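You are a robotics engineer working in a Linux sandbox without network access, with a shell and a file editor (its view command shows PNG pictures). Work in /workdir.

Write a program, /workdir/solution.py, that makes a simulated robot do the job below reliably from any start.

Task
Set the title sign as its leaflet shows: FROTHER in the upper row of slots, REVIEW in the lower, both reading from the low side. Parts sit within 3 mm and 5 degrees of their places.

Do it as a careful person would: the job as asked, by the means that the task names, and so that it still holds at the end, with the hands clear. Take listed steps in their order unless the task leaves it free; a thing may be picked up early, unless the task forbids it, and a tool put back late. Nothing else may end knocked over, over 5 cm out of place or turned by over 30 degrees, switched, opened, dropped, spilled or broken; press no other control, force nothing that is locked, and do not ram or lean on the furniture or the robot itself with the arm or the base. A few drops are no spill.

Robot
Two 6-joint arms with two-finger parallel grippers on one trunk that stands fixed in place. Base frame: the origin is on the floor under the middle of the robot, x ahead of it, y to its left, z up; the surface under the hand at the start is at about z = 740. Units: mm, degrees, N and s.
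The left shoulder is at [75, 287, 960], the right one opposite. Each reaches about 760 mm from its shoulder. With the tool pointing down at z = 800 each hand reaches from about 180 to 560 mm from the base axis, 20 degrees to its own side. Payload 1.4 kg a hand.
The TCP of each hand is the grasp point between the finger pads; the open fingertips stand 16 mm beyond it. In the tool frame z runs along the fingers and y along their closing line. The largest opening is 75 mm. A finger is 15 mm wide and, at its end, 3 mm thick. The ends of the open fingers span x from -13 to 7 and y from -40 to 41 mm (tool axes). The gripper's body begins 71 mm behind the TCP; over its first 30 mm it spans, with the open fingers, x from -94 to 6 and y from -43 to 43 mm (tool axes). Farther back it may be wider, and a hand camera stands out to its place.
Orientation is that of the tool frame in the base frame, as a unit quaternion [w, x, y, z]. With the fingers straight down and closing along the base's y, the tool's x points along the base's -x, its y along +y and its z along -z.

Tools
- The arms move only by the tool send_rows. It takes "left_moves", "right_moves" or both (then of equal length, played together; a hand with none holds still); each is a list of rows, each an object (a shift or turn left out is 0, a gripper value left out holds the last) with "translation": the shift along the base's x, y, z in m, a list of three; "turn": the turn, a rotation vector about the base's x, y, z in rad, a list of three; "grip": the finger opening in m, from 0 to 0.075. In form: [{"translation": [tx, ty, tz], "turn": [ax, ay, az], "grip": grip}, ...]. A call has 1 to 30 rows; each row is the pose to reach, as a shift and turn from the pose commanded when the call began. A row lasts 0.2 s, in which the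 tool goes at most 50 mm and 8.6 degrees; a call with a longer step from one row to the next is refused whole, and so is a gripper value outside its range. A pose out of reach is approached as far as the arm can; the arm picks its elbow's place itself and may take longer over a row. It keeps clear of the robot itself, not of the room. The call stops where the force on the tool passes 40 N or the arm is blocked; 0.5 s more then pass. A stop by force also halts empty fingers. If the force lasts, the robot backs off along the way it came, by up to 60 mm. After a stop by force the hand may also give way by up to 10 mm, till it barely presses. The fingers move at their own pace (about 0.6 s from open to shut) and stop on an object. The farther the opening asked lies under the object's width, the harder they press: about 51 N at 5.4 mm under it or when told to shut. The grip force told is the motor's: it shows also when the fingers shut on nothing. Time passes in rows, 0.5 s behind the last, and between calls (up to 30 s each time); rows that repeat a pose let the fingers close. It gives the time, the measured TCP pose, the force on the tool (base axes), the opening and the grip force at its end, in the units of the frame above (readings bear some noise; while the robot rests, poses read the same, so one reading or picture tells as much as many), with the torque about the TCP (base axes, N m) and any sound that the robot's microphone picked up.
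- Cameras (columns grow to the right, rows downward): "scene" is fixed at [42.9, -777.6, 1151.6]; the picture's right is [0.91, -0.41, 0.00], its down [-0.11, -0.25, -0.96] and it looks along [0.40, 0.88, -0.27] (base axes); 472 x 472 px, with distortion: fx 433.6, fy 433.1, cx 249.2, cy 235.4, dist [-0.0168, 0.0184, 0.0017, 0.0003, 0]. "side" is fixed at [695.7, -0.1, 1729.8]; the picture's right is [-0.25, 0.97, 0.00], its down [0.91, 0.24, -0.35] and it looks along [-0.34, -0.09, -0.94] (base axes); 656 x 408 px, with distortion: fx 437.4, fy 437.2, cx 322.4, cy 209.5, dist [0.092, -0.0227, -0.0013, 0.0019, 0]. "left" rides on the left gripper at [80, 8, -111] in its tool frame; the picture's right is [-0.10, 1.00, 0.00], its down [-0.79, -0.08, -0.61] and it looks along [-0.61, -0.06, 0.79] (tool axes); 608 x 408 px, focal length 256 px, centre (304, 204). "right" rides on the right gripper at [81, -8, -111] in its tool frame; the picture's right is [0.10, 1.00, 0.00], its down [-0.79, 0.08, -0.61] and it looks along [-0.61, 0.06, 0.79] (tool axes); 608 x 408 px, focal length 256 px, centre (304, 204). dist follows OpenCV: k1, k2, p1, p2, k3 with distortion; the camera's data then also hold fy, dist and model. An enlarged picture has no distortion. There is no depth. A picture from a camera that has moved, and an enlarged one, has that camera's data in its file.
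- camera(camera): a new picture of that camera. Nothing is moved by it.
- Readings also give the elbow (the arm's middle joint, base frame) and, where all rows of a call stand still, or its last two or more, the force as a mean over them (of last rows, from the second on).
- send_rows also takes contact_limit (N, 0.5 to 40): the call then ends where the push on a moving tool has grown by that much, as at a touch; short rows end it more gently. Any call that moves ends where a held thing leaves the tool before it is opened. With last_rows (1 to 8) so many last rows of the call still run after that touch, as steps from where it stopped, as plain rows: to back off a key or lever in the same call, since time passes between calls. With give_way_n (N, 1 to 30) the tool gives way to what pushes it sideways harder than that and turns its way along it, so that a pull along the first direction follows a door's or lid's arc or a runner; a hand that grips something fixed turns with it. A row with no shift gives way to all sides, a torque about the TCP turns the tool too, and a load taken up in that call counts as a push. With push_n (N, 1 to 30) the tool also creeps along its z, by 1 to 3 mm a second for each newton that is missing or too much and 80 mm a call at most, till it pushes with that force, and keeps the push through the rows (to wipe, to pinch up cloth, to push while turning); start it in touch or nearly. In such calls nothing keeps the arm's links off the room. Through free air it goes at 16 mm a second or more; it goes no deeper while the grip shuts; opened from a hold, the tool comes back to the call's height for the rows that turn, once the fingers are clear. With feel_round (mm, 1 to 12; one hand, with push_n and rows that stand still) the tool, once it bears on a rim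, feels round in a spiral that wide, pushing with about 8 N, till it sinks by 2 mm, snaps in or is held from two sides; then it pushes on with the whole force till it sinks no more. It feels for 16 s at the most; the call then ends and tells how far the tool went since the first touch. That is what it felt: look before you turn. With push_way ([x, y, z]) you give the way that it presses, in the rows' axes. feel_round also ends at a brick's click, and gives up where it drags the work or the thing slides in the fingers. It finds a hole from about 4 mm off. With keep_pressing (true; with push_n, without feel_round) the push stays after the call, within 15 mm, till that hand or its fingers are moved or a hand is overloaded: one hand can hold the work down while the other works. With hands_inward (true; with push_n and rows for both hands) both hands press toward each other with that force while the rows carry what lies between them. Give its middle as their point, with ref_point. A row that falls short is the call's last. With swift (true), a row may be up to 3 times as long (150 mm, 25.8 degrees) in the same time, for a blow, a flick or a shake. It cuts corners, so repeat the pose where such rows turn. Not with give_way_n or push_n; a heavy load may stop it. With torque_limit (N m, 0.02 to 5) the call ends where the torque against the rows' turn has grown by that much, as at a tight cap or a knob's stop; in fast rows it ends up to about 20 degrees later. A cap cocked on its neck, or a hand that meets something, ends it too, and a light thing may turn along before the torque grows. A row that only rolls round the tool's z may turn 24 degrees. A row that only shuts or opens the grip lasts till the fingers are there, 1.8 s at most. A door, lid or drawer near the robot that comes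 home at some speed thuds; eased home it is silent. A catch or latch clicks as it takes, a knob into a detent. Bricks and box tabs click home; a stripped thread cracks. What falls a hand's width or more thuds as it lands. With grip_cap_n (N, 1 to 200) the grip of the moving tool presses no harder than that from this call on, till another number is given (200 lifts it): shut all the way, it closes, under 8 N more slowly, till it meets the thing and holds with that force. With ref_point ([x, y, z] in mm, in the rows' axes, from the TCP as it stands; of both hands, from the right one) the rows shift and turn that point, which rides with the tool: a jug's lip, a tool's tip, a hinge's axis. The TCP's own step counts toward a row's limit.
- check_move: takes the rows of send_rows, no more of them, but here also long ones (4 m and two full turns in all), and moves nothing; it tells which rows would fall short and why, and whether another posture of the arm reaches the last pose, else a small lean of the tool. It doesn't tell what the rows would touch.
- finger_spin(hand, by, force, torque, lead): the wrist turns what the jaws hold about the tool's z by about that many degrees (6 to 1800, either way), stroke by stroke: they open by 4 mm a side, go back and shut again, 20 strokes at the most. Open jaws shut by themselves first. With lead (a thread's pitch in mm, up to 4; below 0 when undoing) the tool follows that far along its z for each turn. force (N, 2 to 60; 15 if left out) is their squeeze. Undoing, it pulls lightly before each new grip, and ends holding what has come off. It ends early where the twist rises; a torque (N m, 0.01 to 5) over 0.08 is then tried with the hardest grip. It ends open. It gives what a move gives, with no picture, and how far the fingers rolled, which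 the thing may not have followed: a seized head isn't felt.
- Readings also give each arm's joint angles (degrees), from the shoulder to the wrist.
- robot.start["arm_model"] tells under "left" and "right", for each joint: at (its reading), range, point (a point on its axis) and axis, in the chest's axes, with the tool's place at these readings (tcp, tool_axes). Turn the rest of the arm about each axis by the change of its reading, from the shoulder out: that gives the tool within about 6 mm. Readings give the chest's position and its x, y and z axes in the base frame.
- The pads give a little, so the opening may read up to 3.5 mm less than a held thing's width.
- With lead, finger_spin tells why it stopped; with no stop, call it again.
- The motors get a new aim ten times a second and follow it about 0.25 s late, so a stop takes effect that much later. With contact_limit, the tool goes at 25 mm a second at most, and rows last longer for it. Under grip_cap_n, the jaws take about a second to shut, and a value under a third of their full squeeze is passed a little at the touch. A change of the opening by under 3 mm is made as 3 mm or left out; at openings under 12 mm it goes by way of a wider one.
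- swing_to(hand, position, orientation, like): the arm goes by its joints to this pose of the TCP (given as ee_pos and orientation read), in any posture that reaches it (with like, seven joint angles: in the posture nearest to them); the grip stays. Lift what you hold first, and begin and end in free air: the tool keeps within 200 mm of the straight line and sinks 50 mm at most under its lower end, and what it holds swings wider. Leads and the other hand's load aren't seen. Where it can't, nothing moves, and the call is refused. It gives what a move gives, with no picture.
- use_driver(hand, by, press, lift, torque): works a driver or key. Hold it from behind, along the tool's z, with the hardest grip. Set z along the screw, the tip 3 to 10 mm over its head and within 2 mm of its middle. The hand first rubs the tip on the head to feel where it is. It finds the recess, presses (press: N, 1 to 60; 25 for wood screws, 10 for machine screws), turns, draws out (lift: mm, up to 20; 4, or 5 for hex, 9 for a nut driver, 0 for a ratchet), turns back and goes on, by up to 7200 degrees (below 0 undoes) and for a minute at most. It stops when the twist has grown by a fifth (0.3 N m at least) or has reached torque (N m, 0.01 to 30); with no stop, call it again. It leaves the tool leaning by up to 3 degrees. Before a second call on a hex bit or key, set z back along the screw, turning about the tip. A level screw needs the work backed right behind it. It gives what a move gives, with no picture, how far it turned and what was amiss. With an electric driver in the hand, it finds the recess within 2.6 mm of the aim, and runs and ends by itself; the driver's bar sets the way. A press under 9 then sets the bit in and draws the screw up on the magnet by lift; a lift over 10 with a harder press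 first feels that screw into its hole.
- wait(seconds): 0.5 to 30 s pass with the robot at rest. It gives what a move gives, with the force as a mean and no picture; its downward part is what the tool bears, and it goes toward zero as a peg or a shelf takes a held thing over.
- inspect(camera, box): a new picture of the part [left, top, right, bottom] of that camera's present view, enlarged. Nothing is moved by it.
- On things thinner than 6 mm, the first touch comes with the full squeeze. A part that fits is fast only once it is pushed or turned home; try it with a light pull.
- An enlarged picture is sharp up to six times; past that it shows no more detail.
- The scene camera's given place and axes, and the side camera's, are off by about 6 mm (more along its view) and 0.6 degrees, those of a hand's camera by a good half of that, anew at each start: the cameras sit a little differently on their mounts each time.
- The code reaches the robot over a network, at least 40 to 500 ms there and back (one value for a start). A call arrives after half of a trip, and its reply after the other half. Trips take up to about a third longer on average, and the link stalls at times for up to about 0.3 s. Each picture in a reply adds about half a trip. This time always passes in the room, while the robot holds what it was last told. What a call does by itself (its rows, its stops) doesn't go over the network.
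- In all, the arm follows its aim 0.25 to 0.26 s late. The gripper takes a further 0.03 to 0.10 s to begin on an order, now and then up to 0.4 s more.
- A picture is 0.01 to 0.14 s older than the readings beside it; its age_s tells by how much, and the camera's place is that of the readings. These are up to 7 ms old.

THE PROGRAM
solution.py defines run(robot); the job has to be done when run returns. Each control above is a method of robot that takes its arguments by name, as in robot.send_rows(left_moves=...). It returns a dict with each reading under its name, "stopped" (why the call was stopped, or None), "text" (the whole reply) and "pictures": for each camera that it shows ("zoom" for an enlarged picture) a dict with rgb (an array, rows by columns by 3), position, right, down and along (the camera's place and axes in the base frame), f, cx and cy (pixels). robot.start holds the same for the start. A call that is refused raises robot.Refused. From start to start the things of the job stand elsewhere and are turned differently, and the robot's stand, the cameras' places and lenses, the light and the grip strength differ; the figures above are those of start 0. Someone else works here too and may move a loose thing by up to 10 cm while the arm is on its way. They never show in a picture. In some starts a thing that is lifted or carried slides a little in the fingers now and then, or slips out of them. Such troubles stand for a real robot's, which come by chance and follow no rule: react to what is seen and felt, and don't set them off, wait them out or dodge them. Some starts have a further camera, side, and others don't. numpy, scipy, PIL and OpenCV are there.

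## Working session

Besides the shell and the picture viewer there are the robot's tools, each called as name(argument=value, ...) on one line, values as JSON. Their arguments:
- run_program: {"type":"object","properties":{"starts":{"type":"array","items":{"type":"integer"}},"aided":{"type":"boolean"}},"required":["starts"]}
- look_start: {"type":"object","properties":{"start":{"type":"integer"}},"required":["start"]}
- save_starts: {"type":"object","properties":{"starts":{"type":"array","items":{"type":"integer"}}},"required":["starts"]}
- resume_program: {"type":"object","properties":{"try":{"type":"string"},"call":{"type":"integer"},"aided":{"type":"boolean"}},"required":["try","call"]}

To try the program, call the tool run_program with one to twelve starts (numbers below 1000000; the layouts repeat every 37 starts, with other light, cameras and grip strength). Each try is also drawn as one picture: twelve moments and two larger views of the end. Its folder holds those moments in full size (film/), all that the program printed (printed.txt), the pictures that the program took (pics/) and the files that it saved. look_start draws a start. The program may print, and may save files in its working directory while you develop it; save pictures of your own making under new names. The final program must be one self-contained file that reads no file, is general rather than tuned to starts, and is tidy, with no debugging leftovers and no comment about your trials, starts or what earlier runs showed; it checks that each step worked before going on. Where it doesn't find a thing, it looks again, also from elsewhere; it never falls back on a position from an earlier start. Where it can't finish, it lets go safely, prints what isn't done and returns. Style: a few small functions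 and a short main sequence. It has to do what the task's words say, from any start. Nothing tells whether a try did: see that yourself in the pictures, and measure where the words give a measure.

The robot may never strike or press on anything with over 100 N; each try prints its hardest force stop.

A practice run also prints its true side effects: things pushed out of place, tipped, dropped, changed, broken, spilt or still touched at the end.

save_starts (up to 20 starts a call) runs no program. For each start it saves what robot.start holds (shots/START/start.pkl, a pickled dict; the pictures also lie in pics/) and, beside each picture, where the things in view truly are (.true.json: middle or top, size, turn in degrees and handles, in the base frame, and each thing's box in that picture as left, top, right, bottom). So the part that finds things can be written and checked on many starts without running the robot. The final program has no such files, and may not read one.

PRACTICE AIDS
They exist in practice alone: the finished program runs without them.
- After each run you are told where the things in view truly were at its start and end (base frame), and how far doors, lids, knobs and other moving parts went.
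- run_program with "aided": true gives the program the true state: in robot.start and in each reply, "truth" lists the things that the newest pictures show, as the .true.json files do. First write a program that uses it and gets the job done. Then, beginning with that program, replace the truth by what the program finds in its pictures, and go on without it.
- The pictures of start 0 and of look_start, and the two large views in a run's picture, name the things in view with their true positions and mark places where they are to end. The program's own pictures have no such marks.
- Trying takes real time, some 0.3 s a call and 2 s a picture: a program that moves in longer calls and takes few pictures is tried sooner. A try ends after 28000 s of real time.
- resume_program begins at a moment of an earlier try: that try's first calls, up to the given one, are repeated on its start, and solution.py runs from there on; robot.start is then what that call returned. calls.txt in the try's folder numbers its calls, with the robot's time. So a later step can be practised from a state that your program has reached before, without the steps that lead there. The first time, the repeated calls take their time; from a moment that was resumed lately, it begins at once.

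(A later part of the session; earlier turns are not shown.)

```bash
cd /workdir; cat src/g_letters.py src/h_survey.py
```

```text
# ---------------------------------------------------------------- finding the letters

def tints(view):
    logs = np.log(cv2.GaussianBlur(view.rgb.astype(np.float32), (0, 0), 1.2) + 10)
    return logs[..., ::2] - logs[..., 1:2]


def table_tint(views):
    """The commonest tint that one camera sees on the table before the robot."""
    spots = np.array(list(itertools.product(range(280, 600, 8), range(-220, 160, 8), [TABLE])))
    seen = np.vstack([sample(tints(view), view.pixels(spots))[view.shows(spots, [])] for view in views])
    crowd = (norm(seen[::7, None] - seen[::23], axis=2) < 0.03).sum(1)
    return np.median(seen[norm(seen - seen[::7][crowd.argmax()], axis=1) < 0.06], axis=0)


def colours(view):
    """How much each pixel looks like brass, and like bare table."""
    red, blue = np.moveaxis(tints(view) - view.table, -1, 0)
    brass = np.exp(-((red + 0.4 * blue - 0.19) / 0.07) ** 4 - ((blue + 0.17) / 0.17) ** 4)
    return np.dstack([np.maximum(brass, 0.7 * (view.rgb[..., 0] > 250)), np.exp(-((red ** 2 + blue ** 2) / 0.007) ** 2)])


def unshaded(view, base, height, cell):
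    """Where the view shows the map at that height, past the base."""
    shown = view.flatten(np.ones(view.rgb.shape[:2], np.float32), height, cell)
    eye = view.pose[:3, 3] - [0, 0, TABLE + height]
    for block in outer_blocks(base):
        if block[:, 2].max() > height:
            corners = apply(base.pose, block) - [0, 0, TABLE + height]
            shadow = eye + (corners - eye) * eye[2] / (eye[2] - np.maximum(corners[:, 2:], 0))
            cv2.fillConvexPoly(shown, cv2.convexHull(((shadow[:, :2] - CORNER) / cell).astype(np.int32)), 0)
    return shown


def carve(views, base, heights, cell=2, masked=()):
    """For each height the share of the views in which a place of the map looks like brass, and like table."""
    votes = np.zeros((len(heights), CELLS[0] // cell, CELLS[1] // cell, 3), np.float32)
    for view in views:
        image = cv2.dilate(np.dstack([colours(view), np.ones(view.rgb.shape[:2])]).astype(np.float32), np.ones((3, 3)))
        for thing in masked:
            cv2.fillConvexPoly(image, cv2.convexHull(view.pixels(corners(thing)).astype(np.int32)), 0)
        for layer, height in zip(votes, heights):
            layer += view.flatten(image, height, cell) * unshaded(view, base, height, cell)[..., None]
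    return votes[..., :2] / (votes[..., 2:] + 0.4), votes[..., 2]


ON_TABLE, IN_SLOT = [5, 5, 0.3, 0.1, 0.1, 12], [1, 1, 3, 1, 1, 1]  # how far a letter may be off its guess
SYMMETRIC, LOPSIDED = "HIOTVW", "EFLPR"
LYING = [shift(z=8) @ turn(x=angle) @ shift(z=-31) for angle in (93.7, -93.7)]  # on the back, on the face
SIDEWAYS = [shift(z=16.5) @ turn(y=angle) @ shift(z=-31) for angle in (92, -92)]


def merit(fit):
    return (fit.support - 0.25) * (fit.count + 10)


def showing(views, pose, things):
    return [view for view in views if view.shows(apply(pose, box(-9, 9, -9, 9, 25, 60)), things[:1]).any()]


def near(things, pose, reach=170):
    return [thing for thing in things if distance(thing.pose, pose) < reach + thing.shape.radius]


def readings(views, pose, others, spread):
    """For each letter, the better of its fits either way round at about that pose."""
    return {name: max((Fit(views, [Thing(name, pose @ turn(z=yaw))], spread, (6, 3), others)
                       for yaw in (0, 180)[:1 + (name in LOPSIDED)]), key=merit) for name in SYMMETRIC + LOPSIDED}


def brass_spots(views, base):
    shares, seen = carve(views, base, (22, 30, 38, 46, 54))
    brass = cv2.GaussianBlur((shares[..., 0] ** 3).mean(0), (0, 0), 3)
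    green = carve(views, base, (0,))[0][0, ..., 1] > 0.4
    peaks = (brass == ndimage.maximum_filter(brass, 25)) & (brass > 0.06) & ndimage.maximum_filter(green, 31)
    return [(CORNER + 2 * np.array([x, y]), brass[y, x]) for y, x in np.argwhere(peaks)]


def feet_on_table(views, base):
    feet = []
    for spot, brass in brass_spots(views, base):
        close = showing(views, standing(*spot, 0), [base])
        if close and base.shape.gap(apply(inv(base.pose), np.array([[*spot, TABLE + 5]])))[0] > 0:
            foot = max((Fit(close, [Thing("foot", standing(*spot, yaw))], ON_TABLE, (14, 8, 5, 3), [base])
                        for yaw in range(0, 180, 30)), key=merit)
            if foot.support > 0.25 or brass > 0.25:
                feet.append(Thing("foot", upright(foot.pose)))
    return feet


def feet_in_slots(views, base):
    feet = []
    for place in PLACES:
        pose = slot(base, place)
        fit = max((Fit(showing(views, pose, []), [Thing(wanted(place), shift(z=z) @ pose)], IN_SLOT, (6, 3), [base])
                   for z in (0, SLOT_DEPTH)), key=merit)
        LOG('slot', place, fit, merit(fit), deg6(inv(pose) @ fit.pose)) #DBG
        if fit.support > 0.3:
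            feet.append(Thing("foot", fit.pose))
    return feet


def name_letters(views, base, feet):
    """Tells which letter stands on each foot; where it is close, the letters that the sign needs are preferred."""
    found = [readings(showing(views, foot.pose, [base]), foot.pose,
                      [base] + [other for other in near(feet, foot.pose) if other is not foot],
                      IN_SLOT if foot.pose[2, 3] > TABLE + 5 else ON_TABLE) for foot in feet]
    found = [fits for fits in found if max(fits.values(), key=merit).support > 0.45]
    names = [max(fits, key=lambda name: merit(fits[name])) for fits in found]
    gains = np.array([[max(merit(fits[wanted(place)]) - merit(fits[name]) + 20, 0) for place in PLACES]
                      for fits, name in zip(found, names)]).reshape(-1, len(PLACES))
    for i, j in zip(*linear_sum_assignment(gains, maximize=True)):
        names[i] = wanted(PLACES[j]) if gains[i, j] else names[i]
    LOG('named', *['%s:%.0f/%+.0f' % (n, merit(f[n]), merit(f[n]) - max(merit(f[k]) for k in f if k != n)) for n, f in zip(names, found)]) #DBG
    return [Thing(name, fits[name].pose) for fits, name in zip(found, names)]


def stray_spots(views, base, known):
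    """Places low over the table or the base where the views agree on brass that no known letter explains."""
    cell, heights = 3, np.arange(6, 130, 6)
    shares, seen = carve(views, base, heights, cell, known)
    ground = ndimage.maximum_filter(height_map([base]), 41)[::cell, ::cell]
    by_table = ndimage.maximum_filter(shares[0, ..., 1] > 0.4, 35)
    brass = (shares[..., 0] * seen / (seen + 0.7)) ** 3 * (heights[:, None, None] < ground + 50) * by_table
    density = ndimage.gaussian_filter(brass, (1, 3, 3))
    peaks = np.argwhere((density == ndimage.maximum_filter(density, (7, 13, 13))) & (density > 0.02))
    LOG('spots', *['%.2f' % d for d in np.sort(density[tuple(peaks.T)])[::-1]]) #DBG
    return [np.r_[CORNER + [cell * x, cell * y], TABLE + heights[z]] for z, y, x in peaks[np.argsort(-density[tuple(peaks.T)])]]


class Volume:
    """A cube about a spot, in cells of 2 mm: how far the views agree on brass there, and on an edge."""

    def __init__(self, views, spot, others):
        self.spot, self.corner, votes = spot, spot - 55, 0
        grid = self.corner + 2 * np.moveaxis(np.indices((56, 56, 56)), 0, -1)
        for view in views:
            contrast = norm(np.dstack(view.slopes) / 5000, axis=2)
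            image = np.dstack([colours(view)[..., 0], contrast / (contrast + 0.08), np.ones_like(contrast)])
            shown = view.shows(grid[2::4, 2::4, 2::4].reshape(-1, 3), others).reshape(14, 14, 14, 1)
            votes += sample(image.astype(np.float32), view.pixels(grid)) * np.kron(shown, np.ones((4, 4, 4, 1)))
        brass, edges = np.moveaxis(votes[..., :2] / (votes[..., 2:] + 0.7), -1, 0)
        self.brass = np.where(grid[..., 2] > TABLE - 2, brass ** 2 - 0.25, -1)
        self.edges = edges - ndimage.gaussian_filter(edges, 3.5)

    def read(self, values, poses, points):
        cells = np.clip(np.round((apply(poses, points) - self.corner) / 2).astype(int), 0, 55)
        return values[cells[..., 0], cells[..., 1], cells[..., 2]].mean(-1)

    def search(self, name, poses, freedom):
        """The four best poses of a letter, found by trying ever smaller changes of the best ones so far."""
        random, shape, centre = np.random.default_rng(0), SHAPES[name], np.array([0, 0, 38])
        grid = np.array(list(itertools.product(range(-14, 15, 4), (-3, 3), range(FOOT_HEIGHT + 2, LETTER_HEIGHT, 6))), float)
        glyph, creases = grid[shape.gap(grid) < 0] - centre, shape.points[::2] - centre
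        for keep, tries, size in ((600, 8, 6), (250, 20, 4), (100, 40, 2.5), (50, 60, 1.5), (40, 60, 0.8)):
            steps, tried = random.normal(0, size, (tries, len(poses), 6)) * freedom, np.tile(poses, (tries, 1, 1, 1))
            turns = Rotation.from_rotvec(steps[1:, :, 3:].reshape(-1, 3) / 30).as_matrix().reshape(tries - 1, -1, 3, 3)
            tried[1:, :, :3, :3] = turns @ poses[:, :3, :3]
            tried[1:, :, :3, 3] += steps[1:, :, :3]
            edges = ndimage.gaussian_filter(self.edges, size / 4) * (5 + 2.5 * size)
            scores = self.read(self.brass, tried, glyph) + self.read(edges, tried, creases)
            poses = tried[scores.argmax(0), np.arange(len(poses))][np.argsort(-scores.max(0))[:keep]]
        distinct = [pose for i, pose in enumerate(poses) if (abs(poses[:i] - pose)[:, :3, :3].max((1, 2)) > 0.35).all()]
        return [pose @ shift(*-centre) for pose in distinct[:4]]

    def likely_poses(self, name):
        """In any attitude, lying flat on the table, and lying on a side."""
        random = np.random.default_rng(0)
        spots = self.spot + random.normal(0, 8, (2000, 3))
        anyhow = np.array([shift(*spot) for spot in spots])
        anyhow[:, :3, :3] = Rotation.random(len(spots), random).as_matrix()
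        resting = [np.array([standing(*spot[:2], 7 * i) @ pair[i % 2] @ shift(z=38) for i, spot in enumerate(spots[:600])])
                   for pair in (LYING, SIDEWAYS)]
        return self.search(name, anyhow, 1) + [pose for poses in resting for pose in self.search(name, poses, [1, 1, 0, 0, 0, 1])]


def find_stray(views, base, known, names):
    """One of these letters in any attitude: fallen, leaning, or perched on the base."""
    for spot in stray_spots(views, base, known)[:12]:
        close, others = showing(views, shift(*spot - [0, 0, 30]), [base]), [base, *near(known, shift(*spot))]
        if close:
            volume = Volume(close, spot, others)
            name, fit = max(((name, Fit(close, [Thing(name, pose)], [4, 4, 4, 8, 8, 8], (8, 5, 3), others))
                             for name in sorted(set(names)) for pose in volume.likely_poses(name)), key=lambda pair: merit(pair[1]))
            LOG('spot', spot, name, fit, merit(fit)) #DBG
            letter = Thing(name, fit.pose)
            if fit.support > 0.52 and all(norm(middle(letter) - middle(other)) > 17 for other in known):
                return letter
    return None


def add_strays(views, base, letters, names):
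    """Adds to the letters that stand in order those of the named ones that don't."""
    while missing := Counter(names) - Counter(letter.name for letter in letters):
        stray = find_stray(views, base, letters, missing)
        if stray is None:
            break
        letters.append(stray)


def align(views, things):
    """Shifts the views of one camera so that they show the things where they stand."""
    fit = Fit(views, things, [3, 3, 3, 0.5, 0.5, 0.5], (8, 5, 3))
    if fit.support > 0.35:
        for view in views:
            view.pose = inv(fit.move) @ view.pose
    return fit


# ---------------------------------------------------------------- surveying the table

class Table:
    """What stands on the table: the base, the letters in their slots, the loose letters, and the rest."""

    def __init__(self, base, letters, bare, clutter):
        self.base, self.bare, self.clutter, self.seated, self.loose = base, bare, clutter, {}, []
        for letter in letters:
            self.add(letter)

    def add(self, letter):
        for place in PLACES:
            if letter.name == wanted(place) and any(sits_at(letter.pose, goal) for goal in self.goals(place)):
                self.seated[place] = letter
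                return
        self.loose.append(letter)

    def things(self, but=None):
        return [thing for thing in [self.base, *self.seated.values(), *self.loose] if thing is not but]

    def heights(self, but=None):
        heights = np.maximum(self.clutter, height_map(self.things(but)))
        heights[:, :STAND_FRONT - int(CORNER[0])] = STAND_HEIGHT
        return heights

    def goals(self, place):
        return [slot(self.base, place) @ turn(z=yaw) for yaw in (0, 180)[:1 + (wanted(place) in SYMMETRIC)]]

    def unfilled(self):
        return [place for place in PLACES if place not in self.seated]

    def movable(self):
        """The loose letters that belong in the sign; the spare ones have to stay where they are."""
        return [letter for letter in self.loose if letter.name in map(wanted, self.unfilled())]

    def cleared(self, filled=()):
        """The table as it would be without the movable letters, and with more places filled."""
        letters = [thing for thing in self.things(self.base) if thing not in self.movable()]
        return Table(self.base, letters + [Thing(wanted(place), slot(self.base, place)) for place in filled],
                     self.bare, self.clutter)


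def sits_at(pose, goal):
    off = untwist(inv(goal) @ pose)
    return norm(off[:2]) < 6 and off[2] < 5 and norm(off[3:]) < np.radians(6)


def map_table(views, things):
    """Where the table is bare or under known things, and heights that stand for all that isn't known."""
    shares, seen = (cv2.resize(layers[0], CELLS[::-1]) for layers in carve(views, things[0], (0,)))
    known = ndimage.maximum_filter(height_map(things) > 0, 25)
    green = cv2.morphologyEx(np.uint8(shares[..., 1] > 0.15), cv2.MORPH_OPEN, np.ones((9, 9)))
    inside = cv2.fillConvexPoly(np.zeros_like(green), cv2.convexHull(cv2.findNonZero(green)), 1)
    unknown = cv2.morphologyEx(np.uint8((green == 0) & ~known & (seen > 0.5)), cv2.MORPH_OPEN, np.ones((13, 13)))
    heights = np.select([ndimage.minimum_filter(inside, 21) > 0, ndimage.maximum_filter(inside, 121) > 0], [80, 14], 40)
    return (inside > 0) & (known | (green > 0)), unknown * heights.astype(np.uint8)


def scene_views(robot, size=160):
    picture = robot.start["pictures"]["scene"]
    pixels = View(picture, camera_pose(picture)).pixels(box(200, 750, -430, 280, TABLE, TABLE + 80))
    limits = picture["rgb"].shape[1::-1]
    xs, ys = (np.linspace(min(low, limit - size), max(high - size, 0), int(np.ceil((high - low) / size))).astype(int)
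              for low, high, limit in zip(*np.clip([pixels.min(0), pixels.max(0)], 0, limits), limits))
    pictures = [robot.inspect(camera="scene", box=[int(n) for n in (x, y, x + size, y + size)])["pictures"]["zoom"]
                for y in ys for x in xs]
    return [View(picture, camera_pose(picture)) for picture in pictures]


def viewpoint(arm, target, azimuth, elevation, reach):
    """Joints with which the camera sees the target, as nearly from there as the arm can."""
    changes = itertools.product(range(-40, 41, 10), range(-15, 16, 5), range(-150, 151, 30))
    for turned, raised, farther in sorted(changes, key=lambda change: norm(np.divide(change, [1, 0.6, 5]))):
        pose = (pointing(target, azimuth + turned, 73 - elevation - raised) @ turn(y=-17) @ shift(z=-reach - farther)
                @ turn(y=17) @ shift(-80, 0, 111))
        joints = arm.solve(pose)
        if slack(joints) > 6 and pose[2, 3] > 930 and joints[2] < 125 and abs(joints[0]) < 75:
            return joints
    return None


def tour(arm, base):
    """Looks at the table from several sides."""
    (x, y), stops = base.pose[:2, 3], []
    for ahead, azimuth, elevation, reach in [(x - 70, 0, 48, 400), (320, 15, 62, 380), (330, 65, 48, 400),
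                                             (x - 110, 45, 42, 400), (x - 100, 90, 48, 400), (x + 70, 85, 45, 430),
                                             (x + 40, 30, 50, 380)]:
        joints = viewpoint(arm, [ahead, y, TABLE + 30], -azimuth * arm.side, elevation, reach)
        if joints is not None:
            arm.drive([joints], grip=0 if arm.knows_fingers else 75)
            if not arm.knows_fingers:
                arm.knows_fingers = find_fingers(arm, arm.look(area=[182, 150, 426, 313]))
                arm.grip(0)
            stops.append(Stop(arm, [arm.look(area=[left, 0, left + 304, 204]) for left in (0, 304)]))
    arm.park()
    return stops


def survey(robot, arms, spares):
    for arm in arms:
        arm.park()
    scene = scene_views(robot)
    fit = find_base(scene)
    base = Thing("base", upright(fit.pose))
    for view in scene:
        view.pose = base.pose @ inv(fit.pose) @ view.pose
    tours = [tour(arm, base) for arm in arms]
    cameras = [scene] + [[view for stop in stops for view in stop.views] for stops in tours]
    for views in cameras:
        tint = table_tint(views)
        for view in views:
            view.table = tint
    for arm, stops in zip(arms, tours):
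        calibrate(arm, stops, [base], rough=True)
        calibrate(arm, stops, [base])
    views = sum(cameras, [])
    feet = feet_on_table(views, base)
    for arm, stops in zip(arms, tours):
        calibrate(arm, stops, [base, *feet])
        arm.tint = stops[0].views[0].table
    for group in [scene] + [stop.views for stops in tours for stop in stops]:
        align(group, [base, *feet])
    VIEWS(views, base) #DBG
    letters = name_letters(views, base, feet_on_table(views, base) + feet_in_slots(views, base))
    add_strays(views, base, letters, [*map(wanted, PLACES), *[spare.name for spare in spares]])
    return Table(base, letters, *map_table(views, [base, *letters]))
```

```bash
cd /workdir; cat src/i_plan.py src/k_main.py; cat src/dev_common.py src/dev_drop.py mk.sh ed.py
```

```text
# ---------------------------------------------------------------- planning

GRIP_HEIGHTS = dict(L=20, O=45, R=49, P=49, H=54, V=59, W=59)  # where a letter is widest; the top bar for the others
THICKNESS = 12
APPROACH, RELEASE = 14, 6  # how much wider than the letter the fingers open
TIGHTNESS = {10: 0, 7: 0.05, 4: 0.3, 2: 0.8, 1: 2, 0: 4}  # what it costs to pass things by so many mm


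class Grasp:
    """`hold` is the tool's pose in the letter's frame."""

    def __init__(self, arm, hold, width, cost):
        self.arm, self.hold, self.width, self.cost = arm, hold, width, cost


class Stance:
    """A pose at which a letter is gripped or let go, and by how much the fingers open there."""

    def __init__(self, pose, cost=0.0, play=APPROACH, askew=False):
        self.pose, self.cost, self.play, self.askew = pose, cost, play, askew


def grasps(arms, name):
    """Grasps of a standing letter: across its width and across its faces, at all tilts, and some higher up."""
    width, height = widest(name)
    kinds = [(90, width, height, 0.7 * (name in "VW")), (0, THICKNESS, min(height, 50), 0)]  # V and W swing on their tips
    ways = [(tilt, rise * np.sin(np.radians(tilt))) for rise, least in ((0, -18), (13, 18)) for tilt in range(least, 70, 3)]
    return [Grasp(arm, pointing([0, 0, height + rise], azimuth + side, tilt) @ shift(3, 0, -6), across, cost + 0.6 * (rise > 0))
            for arm in arms for azimuth, across, height, cost in kinds for side in (0, 180) for tilt, rise in ways]


def pinches(arms, name):
    """Grasps of a fallen letter with the fingertips: across its width, its faces, its foot and its length."""
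    width, height = widest(name)
    spans = [(shift(z=height) @ turn(z=90), width, 135, 0), (shift(z=height), THICKNESS, 135, 0.2),
             (shift(z=8) @ turn(z=90), 35, 180, 0.3), (shift(-12 * (name in "HLVW"), 0, 31) @ turn(x=90), LETTER_HEIGHT, 180, 0.6)]
    return [Grasp(arm, span @ pointing([0, 0, 0], azimuth, tilt) @ shift(z=-13.5), across, cost)
            for arm in arms for span, across, most, cost in spans for azimuth in (0, 180) for tilt in range(-most, most, 6)]


def widest(name):
    """A letter's width, and the height at which it is gripped."""
    return 2 * SHAPES[name].corners[8:, 0].max(), GRIP_HEIGHTS.get(name, 56)


def starts(letter):
    """The letter as it is, and turned by as much as closing fingers set straight."""
    ways = [Stance(letter.pose), Stance(letter.pose, 2, RELEASE)]
    if stands(letter.pose):
        ways += [Stance(letter.pose @ turn(z=yaw), abs(yaw) / 12, APPROACH + abs(yaw) / 2, True) for yaw in (-35, -24, -12, 12, 24, 35)]
    else:
        ways += [Stance(shift(z=rise) @ letter.pose, rise / 2) for rise in (2, 4)]
    return ways


def slot_stances(table, place):
    return [Stance(goal, 0, RELEASE) for goal in table.goals(place)]


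def attitude(letter):
    """The letter as it is turned, resting on the origin."""
    return shift(*-middle(letter)[:2], -corners(letter)[:, 2].min()) @ letter.pose


def free_stances(table, letter, lying=False):
    """Stances on bare table, cheaper where there is more room and near the letter."""
    attitudes, least_gap = ([np.eye(4)], 34) if not lying else (LYING + [attitude(letter)] * int(abs(letter.pose[2, 1]) < 0.3), 48)
    gaps = ndimage.distance_transform_edt(table.bare & (table.heights(but=letter) == 0))
    spots = [(x, y, gaps[int(y - CORNER[1]), int(x - CORNER[0])]) for x in range(240, 541, 25) for y in range(-350, 301, 25)]
    return [Stance(standing(x, y, yaw) @ pose, max(least_gap + 21 - gap, 0) / 30 + distance(standing(x, y, 0), letter.pose) / 1000)
            for x, y, gap in spots if gap > least_gap for yaw in range(0, 360, 30) for pose in attitudes]


def strain(arm, tools):
    """What tool poses cost for being near the arm's limits, much tilted, lopsided, or like ones that failed."""
    ease = np.minimum(arm.slack(tools), arm.slack(shift(z=25) @ tools))
    costs = 1 + 2 * np.exp(-np.maximum(ease, 0) / 7) + abs(np.degrees(np.arccos(-tools[:, 2, 2].clip(-1, 1))) - 20) / 100
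    costs += np.where(abs(tools[:, 2, 1]) < 0.75, 2 * abs(tools[:, 2, 1]), np.inf)
    for pose in arm.shunned:
        costs += (norm((tools - pose)[:, :3, 3], axis=1) < 25) * np.interp(tools[:, :3, 2] @ pose[:3, 2], [0.94, 1], [0, 2.5])
    return np.where(ease > 1, costs, np.inf)


def efforts(options, stances):
    """The cost of each grasp at each stance, as far as the arms are concerned."""
    poses, costs, askew = map(np.array, zip(*[(stance.pose, stance.cost, stance.askew) for stance in stances]))
    return np.transpose([strain(grasp.arm, poses @ grasp.hold) + grasp.cost + np.where(askew & (grasp.width > THICKNESS), np.inf, costs)
                         for grasp in options])


def with_room(room, options, stance, costs):
    """Adds to the grasps' costs at a stance what their lack of room costs."""
    return [cost + TIGHTNESS.get(room.around(stance.pose @ grasp.hold, hand_skin(grasp.width + stance.play)), np.inf)
            if np.isfinite(cost) else cost for grasp, cost in zip(options, costs)]


def least_cost(arms, room, letter, stances):
    options = (grasps if stands(letter.pose) else pinches)(arms, letter.name)
    return min(min(with_room(room, options, *pair)) for pair in zip(stances, efforts(options, stances)))


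def route(arms, table, letter, goals):
    """The cheapest way to one of the goals: its cost, and stances and grasps by turns (None if there is no way)."""
    room, firsts = Room(table.heights(but=letter)), starts(letter)
    if stands(letter.pose):
        options, stances = grasps(arms, letter.name), firsts + goals + free_stances(table, letter)
    else:
        options, stances = pinches(arms, letter.name), firsts + goals + free_stances(table, letter, lying=True)
    costs, nodes, checked = efforts(options, stances), stances + options, set()
    while goals:
        rows, columns = np.nonzero(np.isfinite(costs))
        graph = csr_array((costs[rows, columns], (rows, columns + len(stances))), (len(nodes),) * 2)
        totals, before, _ = dijkstra(graph, False, len(firsts) + np.arange(len(goals)), True, min_only=True)
        chain = [totals[:len(firsts)].argmin()]
        while before[chain[-1]] >= 0:
            chain.append(before[chain[-1]])
        if len(chain) == 1:
            break
        if checked.issuperset(chain[::2]):
            return totals[chain[0]], [nodes[i] for i in chain]
        for row in {*range(len(firsts)), *chain[::2]} - checked:
            checked.add(row)
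            costs[row] = with_room(room, options, stances[row], costs[row])
    return np.inf, None


def best_route(arms, table, letters, goals):
    """The letter that is brought to one of the goals most cheaply, and its way."""
    routes = [(*route(arms, table, letter, goals), letter) for letter in letters]
    _, way, letter = min(routes, key=lambda found: found[0], default=(0, None, None))
    return letter, way


# ---------------------------------------------------------------- the job

def free_hand(arm, table):
    """After trouble: lifts the hand, and puts down what it still holds."""
    if arm.upset:
        arm.regain()
    if arm.held and arm.opening > 5:
        check_hold(arm, table.things())
        letter, room = held_letter(arm), Room(table.heights())
        stances = [stance for lying in (False, True) for stance in sorted(free_stances(table, letter, lying), key=lambda stance: stance.cost)]
        poses = (stance.pose for stance in stances if arm.slack(stance.pose @ arm.hold) > 5
                 and has_room(arm, room, stance.pose @ arm.hold, APPROACH, 4))
        pose = next(poses, shift(*stances[0].pose[:3, 3]) @ attitude(letter))
        set_down(table, arm, pose)
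        let_go(arm, APPROACH)
    arm.held = None


def astray(table, spares):
    """The spare letters that are no longer about where and as they first stood, each with that place."""
    return [(letter, spare.pose) for spare in spares for letter in table.loose if letter.name == spare.name and (
        distance(letter.pose, spare.pose) > 35 or norm(untwist(inv(spare.pose) @ letter.pose)[3:]) > np.radians(22))]


def tidy(arms, table, spares):
    """Stands up letters that lie or perch somewhere, the topmost first, and puts spare ones back."""
    for letter in sorted(table.movable(), key=lambda letter: -middle(letter)[2]):
        if letter in table.loose and (not stands(letter.pose) or letter.pose[2, 3] > TABLE + 3):
            bring(arms, table, [letter], free_stances(table, letter))
    for letter, pose in astray(table, spares):
        clear_lane(arms, table, apply(pose, LETTER_SKIN))
        bring(arms, table, [letter], [Stance(shift(x, y) @ pose @ turn(z=yaw), norm([x, y, yaw]) / 20)
                                      for x in (-15, 0, 15) for y in (-15, 0, 15) for yaw in (-10, 0, 10)])


def fetch_hindmost(arms, table):
    """Brings to the front the letters that a full sign would put out of reach."""
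    full = Room(table.cleared(PLACES).heights())
    for letter in sorted(table.movable(), key=lambda letter: letter.pose[0, 3]):
        if letter in table.loose and letter.pose[0, 3] > table.base.pose[0, 3] and least_cost(arms, full, letter, starts(letter)) > 3:
            front = [stance for stance in free_stances(table, letter) if stance.pose[0, 3] < table.base.pose[0, 3] - 90]
            bring(arms, table, [letter], front)


def fill_rows(arms, table):
    """Fills the slots in the leaflet's order. Gives how far the base has to be pulled before it can go on."""
    for row in range(len(ROWS)):
        places = [place for place in table.unfilled() if place[0] == row]
        if pull := pull_needed(arms, table, places):
            return pull
        for place in places:
            letters = [letter for letter in table.loose if letter.name == wanted(place) and stands(letter.pose)]
            bring(arms, table, letters, slot_stances(table, place))
    return pull_to_free(arms, table)


def main(robot):
    arms = [Arm(robot, name) for name in ("left", "right")]
    table, spares, home = None, [], None
    for _ in range(ROUNDS):
        try:
            for arm in arms:
                free_hand(arm, table)
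            table = survey(robot, arms, spares)
            SURVEYED(table) #DBG
            spares = spares or table.cleared().loose
            x = table.base.pose[0, 3]
            if table.unfilled() or astray(table, spares):
                tidy(arms, table, spares)
                fetch_hindmost(arms, table)
                pull = fill_rows(arms, table)
                if pull:
                    home = home or x
                    move_base(arms, table, -pull)
            elif home and abs(home - x) > 25:
                move_base(arms, table, home - x)
            else:
                break
        except (Trouble, robot.Refused) as trouble:
            print(trouble)
            LOG('TROUBLE', trouble) #DBG
            for arm in arms:
                arm.shun()
    for arm in arms:
        arm.park()
    print("unfilled", table.unfilled())


ROUNDS = 10

import os,pickle,time
np.set_printoptions(precision=1,suppress=True,linewidth=200)
START=os.getcwd().split('start')[-1];NPIC=[0];REC=[None]
def deg6(P): d=untwist(P);return np.r_[d[:3],np.degrees(d[3:])]
def LOG(*a):
    out=[]
    for i,x in enumerate(a):
        if isinstance(x,Fit): out.append('s%.2f n%d'%(x.support,x.count))
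        elif isinstance(x,View):
            im=(255*(x.rgb[:,:,::-1]/255.)**0.7).astype(np.uint8).copy()
            for t in a[i+1]:
                for px,py in outline(x,t,[o for o in a[i+2] if o.name!=t.name])[1]: cv2.circle(im,(int(px*16),int(py*16)),14,(0,0,255),-1,cv2.LINE_AA,4)
            NPIC[0]+=1;cv2.imwrite('d%03d.jpg'%NPIC[0],im,[1,90]);out.append('#%d'%NPIC[0]);break
        elif isinstance(x,float): out.append('%.1f'%x)
        else: out.append(str(x))
    open('log.txt','a').write('%d '%(REC[0].n if REC[0] else 0)+' '.join(out)+'\n')
def SURVEYED(T):
    LOG('SURVEY base',T.base.pose[:2,3],heading(T.base.pose),'seated',''.join(l.name for l in T.seated.values()),'loose',*['%s(%.0f,%.0f,%.0f)'%(l.name,*l.pose[:2,3],heading(l.pose)) for l in T.loose])
    pickle.dump(dict(base=T.base.pose,letters=[(l.name,l.pose) for l in T.things()[1:]],bare=T.bare,clutter=T.clutter),open('table%d.pkl'%REC[0].n,'wb'))
def VIEWS(views,base):
    pickle.dump((base.pose,[dict(png=cv2.imencode('.png',v.rgb)[1],pose=v.pose,f=v.focal,c=v.centre,hand=v.hand,table=v.table) for v in views]),open('views%d.pkl'%REC[0].n,'wb'))
HOOK=[None]
class Recorder:
    def __init__(s,robot):
        s.r,s.n,s.Refused,s.start=robot,0,robot.Refused,robot.start;REC[0]=s
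        if robot.start['t']>1:
            robot.start['pictures']={n:robot.camera(camera=n)['pictures'][n] for n in('left','right','scene')}
            robot.start.setdefault('chest position',[0,0,960.])
        pickle.dump(robot.start,open('start.pkl','wb'))
    def __getattr__(s,m):
        def call(**k):
            r=HOOK[0](s.r,m,k) if HOOK[0] else getattr(s.r,m)(**k)
            s.n+=1
            d={a:b for a,b in r.items() if a!='pictures'};d['pictures']={c:{a:b for a,b in p.items() if a!='rgb'} for c,p in r.get('pictures',{}).items()}
            pickle.dump((m,k,d),open('rec.pkl','ab'));return r
        return call
def run(robot):
    import traceback
    try: globals().get('dev',main)(Recorder(robot))
    except Exception: LOG(traceback.format_exc());print('EXC')
RNG=np.random.default_rng(int(START));DROP=[None]
def drop_hook(arms):
    def hook(r,m,k):
        held=[a for a in arms if a.held and a.name+'_moves' in k]
        if m!='send_rows' or not held or DROP[0] is None: return getattr(r,m)(**k)
        a=held[0];rows=k[a.name+'_moves']
        if DROP[0]>=len(rows): DROP[0]-=len(rows);return r.send_rows(**k)
        n=DROP[0];DROP[0]=None;rows=rows[:n+3]
        for x in rows[n:]: x['grip']=(a.opening+7)/1000
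        r.send_rows(**{a.name+'_moves':rows})
        o=r.send_rows(**{a.name+'_moves':[dict(grip=0.0)]*4})
        LOG('DROPPED',a.held,o[a.name+'_ee_pos'],o[a.name+'_gripper_width'])
        o['stopped']='fake slip';return o
    return hook
def dev(robot):
    arms=[Arm(robot,n) for n in('left','right')];HOOK[0]=drop_hook(arms)
    table=survey(robot,arms);SURVEYED(table)
    for place in PLACES:
        DROP[0]=int(RNG.choice([RNG.integers(1,5),RNG.integers(6,22),RNG.integers(14,48)])) if RNG.random()<0.6 else None
        try: carry(arms,table,[l for l in table.loose if l.name==wanted(place)],slot_stances(table,place))
        except Trouble as e:
            LOG('TROUBLE',e);DROP[0]=None
            for a in arms:
                if a.target is not None: a.shun();free_hand(a,table)
            seen=[]
            for a in arms:
                seen+=robot.camera(camera=a.name).get('truth',[]);a.park()
            for t in seen+robot.camera(camera='scene').get('truth',[]):
                if 'letter' in t['name'] and t.get('tilt',0)>10:
                    cv2.circle(table.clutter,(int(t['centre'][0]-CORNER[0]),int(t['centre'][1]-CORNER[1])),42,int(t['centre'][2]-TABLE+25),-1)
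    SURVEYED(survey(robot,arms))
#!/bin/sh
# usage: mk.sh [dev parts]
cd /workdir/src && cat [a-z]_*.py "$@" > ../solution.py
def sub(f,a,b):
    s=open('/workdir/src/'+f).read();assert s.count(a)==1,(f,s.count(a),a);open('/workdir/src/'+f,'w').write(s.replace(a,b))
def cut(f,a,z,b):
    s=open('/workdir/src/'+f).read();i=s.index(a);j=len(s) if z is None else s.index(z,i);open('/workdir/src/'+f,'w').write(s[:i]+b+s[j:])
```

```bash
cd /workdir; cat src/j_work.py
```

```text
# ---------------------------------------------------------------- looking closely

def seek(view, things, others, spread):
    """The best fit of things that move together, in a close view."""
    centre = middle(things[0])
    moves = [shift(*apply(move, centre[None])[0] - centre) for move in rough_moves([view], things, 5.5)[:6]]
    return best(Fit([view], [Thing(thing.name, move @ thing.pose) for thing in things], spread, (12, 7, 4, 3),
                    [other for other in others if other not in things]) for move in [np.eye(4), *moves])


def in_sight(view, letter, others):
    points = apply(letter.pose, letter.shape.points)
    return view.shows(points, [other for other in others if other is not letter]).mean() > 0.45


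def locate(arm, view, things, others, spread):
    """Corrects the arm's pose by where the view shows things."""
    fit = seek(view, things, others, spread)
    LOG('locate', *[t.name for t in things], fit, deg6(inv(things[0].pose) @ fit.pose), view, [Thing(t.name, fit.pose @ inv(things[0].pose) @ t.pose) for t in things], others) #DBG
    if fit.support < 0.35:
        raise Trouble(f"the {things[0].name} is not where it was")
    change = things[0].pose @ inv(fit.pose)
    arm.drift, view.pose = change @ arm.drift, change @ view.pose


def locate_base(arm, view, table, spot, others=()):
    locate(arm, view, [table.base, *near(table.seated.values(), spot, 70)], [*table.things(), *others], [4, 4, 4, 1, 1, 1])


def held_letter(arm):
    return Thing(arm.held, arm.pose @ inv(arm.hold))


def check_hold(arm, others, view=None):
    """Sees how the letter lies in the hand, and tells whether it could be seen."""
    view = view or arm.look(corners(held_letter(arm)))
    if not in_sight(view, held_letter(arm), others):
        return False
    for angles in ([0], range(-75, 76, 15)):
        swung = [arm.pose @ shift(z=10) @ turn(y=angle) @ shift(z=-10) @ inv(arm.hold) for angle in angles]
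        fit = best(seek(view, [Thing(arm.held, pose)], others, [3, 4, 3, 6, 4, 4]) for pose in swung)
        if fit.support > 0.52:
            break
    LOG('in hand', arm.held, fit, deg6(inv(held_letter(arm).pose) @ fit.pose), view, [Thing(arm.held, fit.pose)], others) #DBG
    if fit.support > 0.35 and fit.count > 50:
        arm.hold = inv(fit.pose) @ arm.pose
    return fit.support > 0.35


# ---------------------------------------------------------------- picking and placing

def over(tool):
    """The pose from which the fingers come down on either side of a thing."""
    up = np.array([0, 0, 1]) - tool[2, 1] * tool[:3, 1]
    return shift(*32 * up / norm(up)) @ tool


def lower(arm, tool):
    """Comes down to a pose in free air, and checks the height."""
    arm.glide(tool, sway=NOD, by=arm.above(over(tool), 0))
    for _ in range(3):
        high = arm.pose[2, 3] - tool[2, 3]
        LOG('high', high) #DBG
        if abs(high) < 3:
            break
        arm.glide(shift(z=-np.clip(high / 2, -4, 4)) @ tool, sway=NOD)


def pick(table, letter, stance, grasp):
    arm, tool = grasp.arm, stance.pose @ grasp.hold
    arm.travel(over(tool), 18, grip=min(grasp.width + stance.play, 75))
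    view, around = arm.look(apply(letter.pose, box(-35, 35, -35, 35, -5, 70))), near(table.things(), letter.pose)
    marks = [letter] if in_sight(view, letter, around) else near(around, letter.pose, 70)
    locate(arm, view, marks, around, [5, 5, 4, 1, 1, 4 if len(marks) == 1 and stands(letter.pose) else 1])
    lower(arm, tool)
    LOG('at grasp', deg6(inv(stance.pose) @ arm.pose @ inv(grasp.hold))) #DBG
    arm.hold = inv(stance.pose if stance.askew else letter.pose) @ arm.pose
    arm.grip(0)
    LOG('opening', arm.opening, grasp.width) #DBG
    if not -6 < arm.opening - grasp.width < 7:
        arm.grip(grasp.width + stance.play)
        raise Trouble(f"the {letter.name} was not caught")
    arm.held = letter.name
    table.loose.remove(letter)
    arm.glide(arm.above(arm.pose, 32))
    check_hold(arm, table.things())


def convey(table, arm, tool, height):
    """Carries the held letter to `height` over a tool pose, no higher on the way than it has to be."""
    arm.target, arm.drift = tool, np.eye(4)
    start = arm.pose_at(arm.aim)
    high = np.array(arm.spaced(arm.column(tool, 0)[:1], arm.column(start, 0)[0], 20))
    poses = np.array([start, *map(arm.pose_at, high), arm.above(tool, height)])
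    placed = apply(poses, np.vstack([hand_skin(arm.opening), apply(inv(arm.hold), LETTER_SKIN)]))
    placed = np.hstack([placed, poses[:, None, :3, 3] - [0, 0, LETTER_HEIGHT]])  # the letter may swing down
    ground = ndimage.maximum_filter(table.heights(), 2 * CLEARANCE + 1)[cells(placed)]
    rises = (TABLE + ground + CLEARANCE - placed[..., 2]).max(1)
    levels = ndimage.maximum_filter1d(poses[:, 2, 3] + rises, 3).clip(max=TRAVEL)
    low = arm.solve(np.array([shift(z=level - pose[2, 3]) @ pose for pose, level in zip(poses, levels)])[1:-1])
    across = np.where(slack(low)[:, None] > 0, low, high)
    LOG('convey', levels.round()[::3]) #DBG
    arm.drive(settled([*arm.column(start, 0, levels[0])[::-1], *across, *arm.column(tool, height, levels[-1])], SWAY))


CLEARANCE = 22


def let_go(arm, play):
    arm.grip(arm.opening + 2 + play)
    arm.held = None
    arm.lift()


def has_room(arm, room, tools, play, margin=1):
    return np.all(arm.slack(tools) > -4) and np.all(room.around(tools, hand_skin(arm.opening + play)) >= margin)


def put_down(table, arm, pose):
    if not has_room(arm, Room(table.heights()), pose @ arm.hold, APPROACH, 0):
        raise Trouble(f"the {arm.held} has shifted in the hand")
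    set_down(table, arm, pose)
    if held_letter(arm).pose[2, 3] > pose[2, 3] + 12:
        raise Trouble(f"the {arm.held} doesn't get down to the table")
    letter = Thing(arm.held, shift(*(held_letter(arm).pose - pose)[:2, 3]) @ pose)
    let_go(arm, APPROACH)
    table.add(letter)
    return letter


def set_down(table, arm, pose):
    convey(table, arm, pose @ arm.hold, 30)
    check_hold(arm, table.things())
    arm.glide(shift(z=-9) @ pose @ arm.hold, step=5)
    LOG('down', deg6(inv(pose) @ held_letter(arm).pose)) #DBG


def slot_offset(table, arm, goal):
    """Looks at the held letter and the base. Gives the letter's offset from the goal, and whether it showed itself."""
    view = arm.look(np.vstack([corners(held_letter(arm)), apply(goal, box(-55, 55, -30, 30, 0, SLOT_DEPTH))]))
    locate_base(arm, view, table, goal, [held_letter(arm)])
    shown = check_hold(arm, table.things(), view)
    LOG('offset', deg6(inv(goal) @ held_letter(arm).pose), shown) #DBG
    return (inv(goal) @ held_letter(arm).pose)[:3, 3], shown


def leant(goal, lean, slide, height):
    """A letter's pose over its slot, leant (degrees along x and y) so that one corner of its foot is the lowest."""
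    corner = np.array([17.5, 9, 0]) * np.sign(lean + [0])
    return goal @ shift(*corner + [*slide, height]) @ turn(-lean[1], lean[0]) @ shift(*-corner)


def choose_lean(table, arm, goal):
    """Toward the free end of the row, and toward the robot or away from it as far as there is room."""
    room, along, toward = Room(table.heights()), np.sign(goal[:3, 0] @ table.base.pose[:3, 0]), -np.sign(goal[0, 1])
    if not has_room(arm, room, goal @ arm.hold, 0, 0):
        raise Trouble(f"the {arm.held} has shifted in the hand")
    for sideways, across in itertools.product((6, -6, 0), (12, -12, 8, -8, 5, -5, 0)):
        lean = [sideways * along, across * toward]
        poses = np.array([leant(goal, lean, [0, 0], 7), leant(goal, lean, -4 * np.sign(lean), 15)])
        if has_room(arm, room, poses @ arm.hold, 0, 2):
            break
    return lean


def ease_in(arm, goal, lean):
    """Dips a corner of the foot into the slot, slides it into the slot's corner, and sets the letter upright.

    Small sways and taps keep the arm's joints from sticking.
    """
    rows, reach = np.arange(28), np.clip(np.divide(lean, [6, 10]), -1, 1)
    parts = np.interp(rows, [15, 21], [1, 0])
    slides = np.interp(rows, [7, 15, 21, 26], [-5, 5, 4, 0])
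    heights = np.interp(rows, [0, 7, 15, 21, 25], [18, 4, 1, -3, -6])
    side = np.cross([0, 0, 1], goal[:3, 3] - arm.shoulder)
    sways = 3 * np.sin(rows * np.pi / 2)[:, None] * side / norm(side) + (-1) ** rows[:, None] * np.array([0, 0, 4])
    poses = [shift(*fade * sway) @ leant(goal, [part * angle for angle in lean], slide * reach, height)
             for part, slide, height, sway, fade in zip(parts, slides, heights, sways, np.interp(rows, [-1, 2, 23, 27], [0, 1, 1, 0]))]
    arm.glide(leant(goal, lean, -5 * reach, 24) @ arm.hold, sway=SWAY)
    arm.drive(list(arm.solve(np.array(poses) @ arm.hold)))


def insert(table, arm, goal):
    hover, bias, shown = SLOT_DEPTH + 22, np.zeros(2), False
    for _ in range(8):
        lean = choose_lean(table, arm, goal)
        if shown:
            arm.glide(arm.above(goal @ arm.hold, hover), sway=SWAY)
        else:
            convey(table, arm, goal @ arm.hold, hover)
        slot_offset(table, arm, goal)
        ease_in(arm, goal @ shift(*bias), lean)
        offset, shown = slot_offset(table, arm, goal)
        LOG('RES', arm.held, lean, bias, offset, 'MISS' if offset[2] >= 7 else '') #DBG
        if offset[2] < 7 and norm(offset[:2]) < 9:
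            table.add(Thing(arm.held, goal))
            return let_go(arm, RELEASE)
        bias = np.clip(bias - 1.3 * np.sign(offset[:2]) * (abs(offset[:2]) > 2), -4, 4)
        if not shown:
            arm.lift()
            check_hold(arm, table.things())
    raise Trouble(f"the {arm.held} doesn't go into its slot")


def carry(arms, table, letters, goals):
    """Brings one of the letters to one of the goals, by way of the table where it has to be gripped anew."""
    for _ in range(6):
        letter, way = best_route(arms, table, letters, goals)
        if way is None:
            break
        start, grasp, end = way[:3]
        LOG('=====', letter.name, len(way) // 2, grasp.arm.name, grasp.width, 'tilt', np.degrees(np.arccos(-(start.pose @ grasp.hold)[2, 2])), 'high' * int(grasp.cost > 0), 'start', float(start.cost), letter.pose[:3, 3], '->', end.pose[:3, 3]) #DBG
        arms[grasp.arm is arms[0]].park()
        pick(table, letter, start, grasp)
        if on_base(end.pose):
            insert(table, grasp.arm, end.pose)
        else:
            letters = [put_down(table, grasp.arm, end.pose)]
        if end in goals:
            return True
    return False


def clear_lane(arms, table, points, but=None):
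    """Moves the letters that stand in the way of these points elsewhere."""
    lane = KDTree(points[points[:, 2] < TABLE + LETTER_HEIGHT + 10, :2])
    for letter in table.movable():
        if letter is not but and lane.query(letter.pose[:2, 3])[0] < 30:
            LOG('blocker', letter.name) #DBG
            goals = [stance for stance in free_stances(table, letter) if lane.query(stance.pose[:2, 3])[0] > 45]
            if not carry(arms, table, [letter], goals):
                raise Trouble(f"the {letter.name} can't be moved out of the way")


def bring(arms, table, letters, goals):
    """Like carry, but moves other letters aside if they block every way."""
    if carry(arms, table, letters, goals):
        return True
    letters = [letter for letter in letters if letter in table.loose]
    letter, way = best_route(arms, table.cleared(), letters, goals)
    if way is None:
        return False
    hands = [apply(stance.pose @ grasp.hold, hand_skin(grasp.width + stance.play)) for stance, grasp in (way[:2], way[:-3:-1])]
    clear_lane(arms, table, np.vstack(hands), but=letter)
    room = Room(table.heights(but=letter))
    return carry(arms, table, [letter], [goal for goal in goals if on_base(goal.pose) or room.around(goal.pose, LETTER_SKIN + [0, 0, 20]) > 7])


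# ---------------------------------------------------------------- moving the base

def slots_cost(arms, table, places):
    """What the best grasp costs at the hardest of these slots when its turn comes."""
    stages = [(place, table.cleared(PLACES[:PLACES.index(place)])) for place in places]
    return max((least_cost(arms, Room(stage.heights()), Thing(wanted(place), np.eye(4)), slot_stances(stage, place))
                for place, stage in stages), default=0)


def pulled(table, pull):
    """The table as it would be with the base pulled toward the robot, and without the movable letters."""
    moved = [Thing(thing.name, shift(-pull) @ thing.pose) for thing in [table.base, *table.seated.values()]]
    return Table(moved[0], moved[1:] + table.cleared().loose, table.bare, table.clutter)


def pull_to_free(arms, table):
    """How far the base has to come toward the robot for a letter behind it to be picked up."""
    behind = [letter for letter in table.movable() if middle(letter)[0] > table.base.pose[0, 3]]
    for pull, letter in itertools.product(range(40, int(table.base.pose[0, 3]) - 350, 20), behind):
        if least_cost(arms, Room(pulled(table, pull - 20).heights()), letter, starts(letter)) < 5:
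            return pull
    return 0


def pull_needed(arms, table, places):
    """How far the base has to come toward the robot for these slots to be well in reach."""
    if slots_cost(arms, table, places) < 4:
        return 0
    pulls = [0, *range(40, int(table.base.pose[0, 3]) - 440, 20)]
    return min(pulls, key=lambda pull: slots_cost(arms, pulled(table, pull), places) + pull / 70)


def clamp(arm, table, travel):
    """The best pose in which the open fingers straddle this arm's end of the base's high step."""
    base, cleared = table.base.pose, table.cleared()
    end, shifts = np.sign(base[1, 0]) * arm.side, [shift(x) for x in np.linspace(0, travel, 6)]
    ways = np.array(list(itertools.product((130, 142), (54, 64, 74), range(-42, 43, 6), range(14, 60, 4))))
    tools = np.array([base @ pointing([end * along, ROWS[0][1], height], 90 * (1 + end) + askew, tilt)
                      for along, height, askew, tilt in ways])
    room, rest = Room(cleared.heights()), Room(np.maximum(table.clutter, height_map(cleared.loose)))
    margins = np.min([room.around(tools, hand_skin(75))] + [rest.around(move @ tools, hand_skin(75)) for move in shifts], axis=0)
    costs = np.max([strain(arm, move @ tools) for move in shifts], axis=0) + [TIGHTNESS.get(m, np.inf) for m in margins]
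    costs += ways[:, 1] / 60 + (ways[:, 2] / 18) ** 2
    if np.isinf(costs.min()) or min(rest.around(move @ base, BASE_SKIN) for move in shifts) < 2:
        raise Trouble(f"the {arm.name} hand can't move the base")
    LOG('clamp', arm.name, costs.min(), margins[costs.argmin()], ways[costs.argmin()]) #DBG
    return tools[costs.argmin()]


def together(arms, goals, step):
    """Moves both hands in step, straight to their goals."""
    starts = [arm.pose_at(arm.aim) for arm in arms]
    count = int(max(map(distance, starts, goals)) / step) + 1
    play({arm: [*arm.solve(np.array(blend(start, goal, count) + [goal]))] for arm, start, goal in zip(arms, starts, goals)})
    LOG('together', *[(arm.pose - goal)[:3, 3] for arm, goal in zip(arms, goals)]) #DBG


def haul(arms, travel):
    """Shuts both grips, lifts the base just off the table (dragged, it would tip), and sets it down farther along x."""
    play({arm: [arm.aim] * 2 for arm in arms}, grip=0)
    LOG('clamped', *[arm.opening for arm in arms]) #DBG
    if not all(34 < arm.opening < 58 for arm in arms):
        raise Trouble("the base was not caught")
    low, rises = [arm.pose for arm in arms], np.full(2, 12.0)
    for _ in range(5):
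        short = np.array([8 + (pose - arm.pose)[2, 3] for pose, arm in zip(low, arms)])
        LOG('short', short, rises) #DBG
        if short.max() < 2:
            break
        rises += short.clip(0)
        together(arms, [shift(z=rise) @ pose for pose, rise in zip(low, rises)], 3)
    together(arms, [shift(travel, 0, rise) @ pose for pose, rise in zip(low, rises)], 6)
    together(arms, [shift(travel, 0, -4) @ pose for pose in low], 3)


def move_base(arms, table, travel):
    tools = [clamp(arm, table, travel) for arm in arms]
    swept = np.vstack([apply(table.base.pose, BASE_SKIN), *[apply(tool, hand_skin(75))[::3] for tool in tools]])
    clear_lane(arms, table, np.vstack([swept + [x, 0, 0] for x in np.linspace(0, travel, 20)]))
    for arm in arms:
        arm.park()
    for arm, tool in zip(arms, tools):
        arm.travel(tool, 75, grip=75)
        locate_base(arm, arm.look(apply(shift(*tool[:3, 3]), box(-60, 60, -70, 70, -60, 30))), table, tool)
        lower(arm, tool)
    try:
        haul(arms, travel)
    finally:
        play({arm: [arm.aim] * 2 for arm in arms}, grip=75)
    for arm in arms:
        arm.lift()
```

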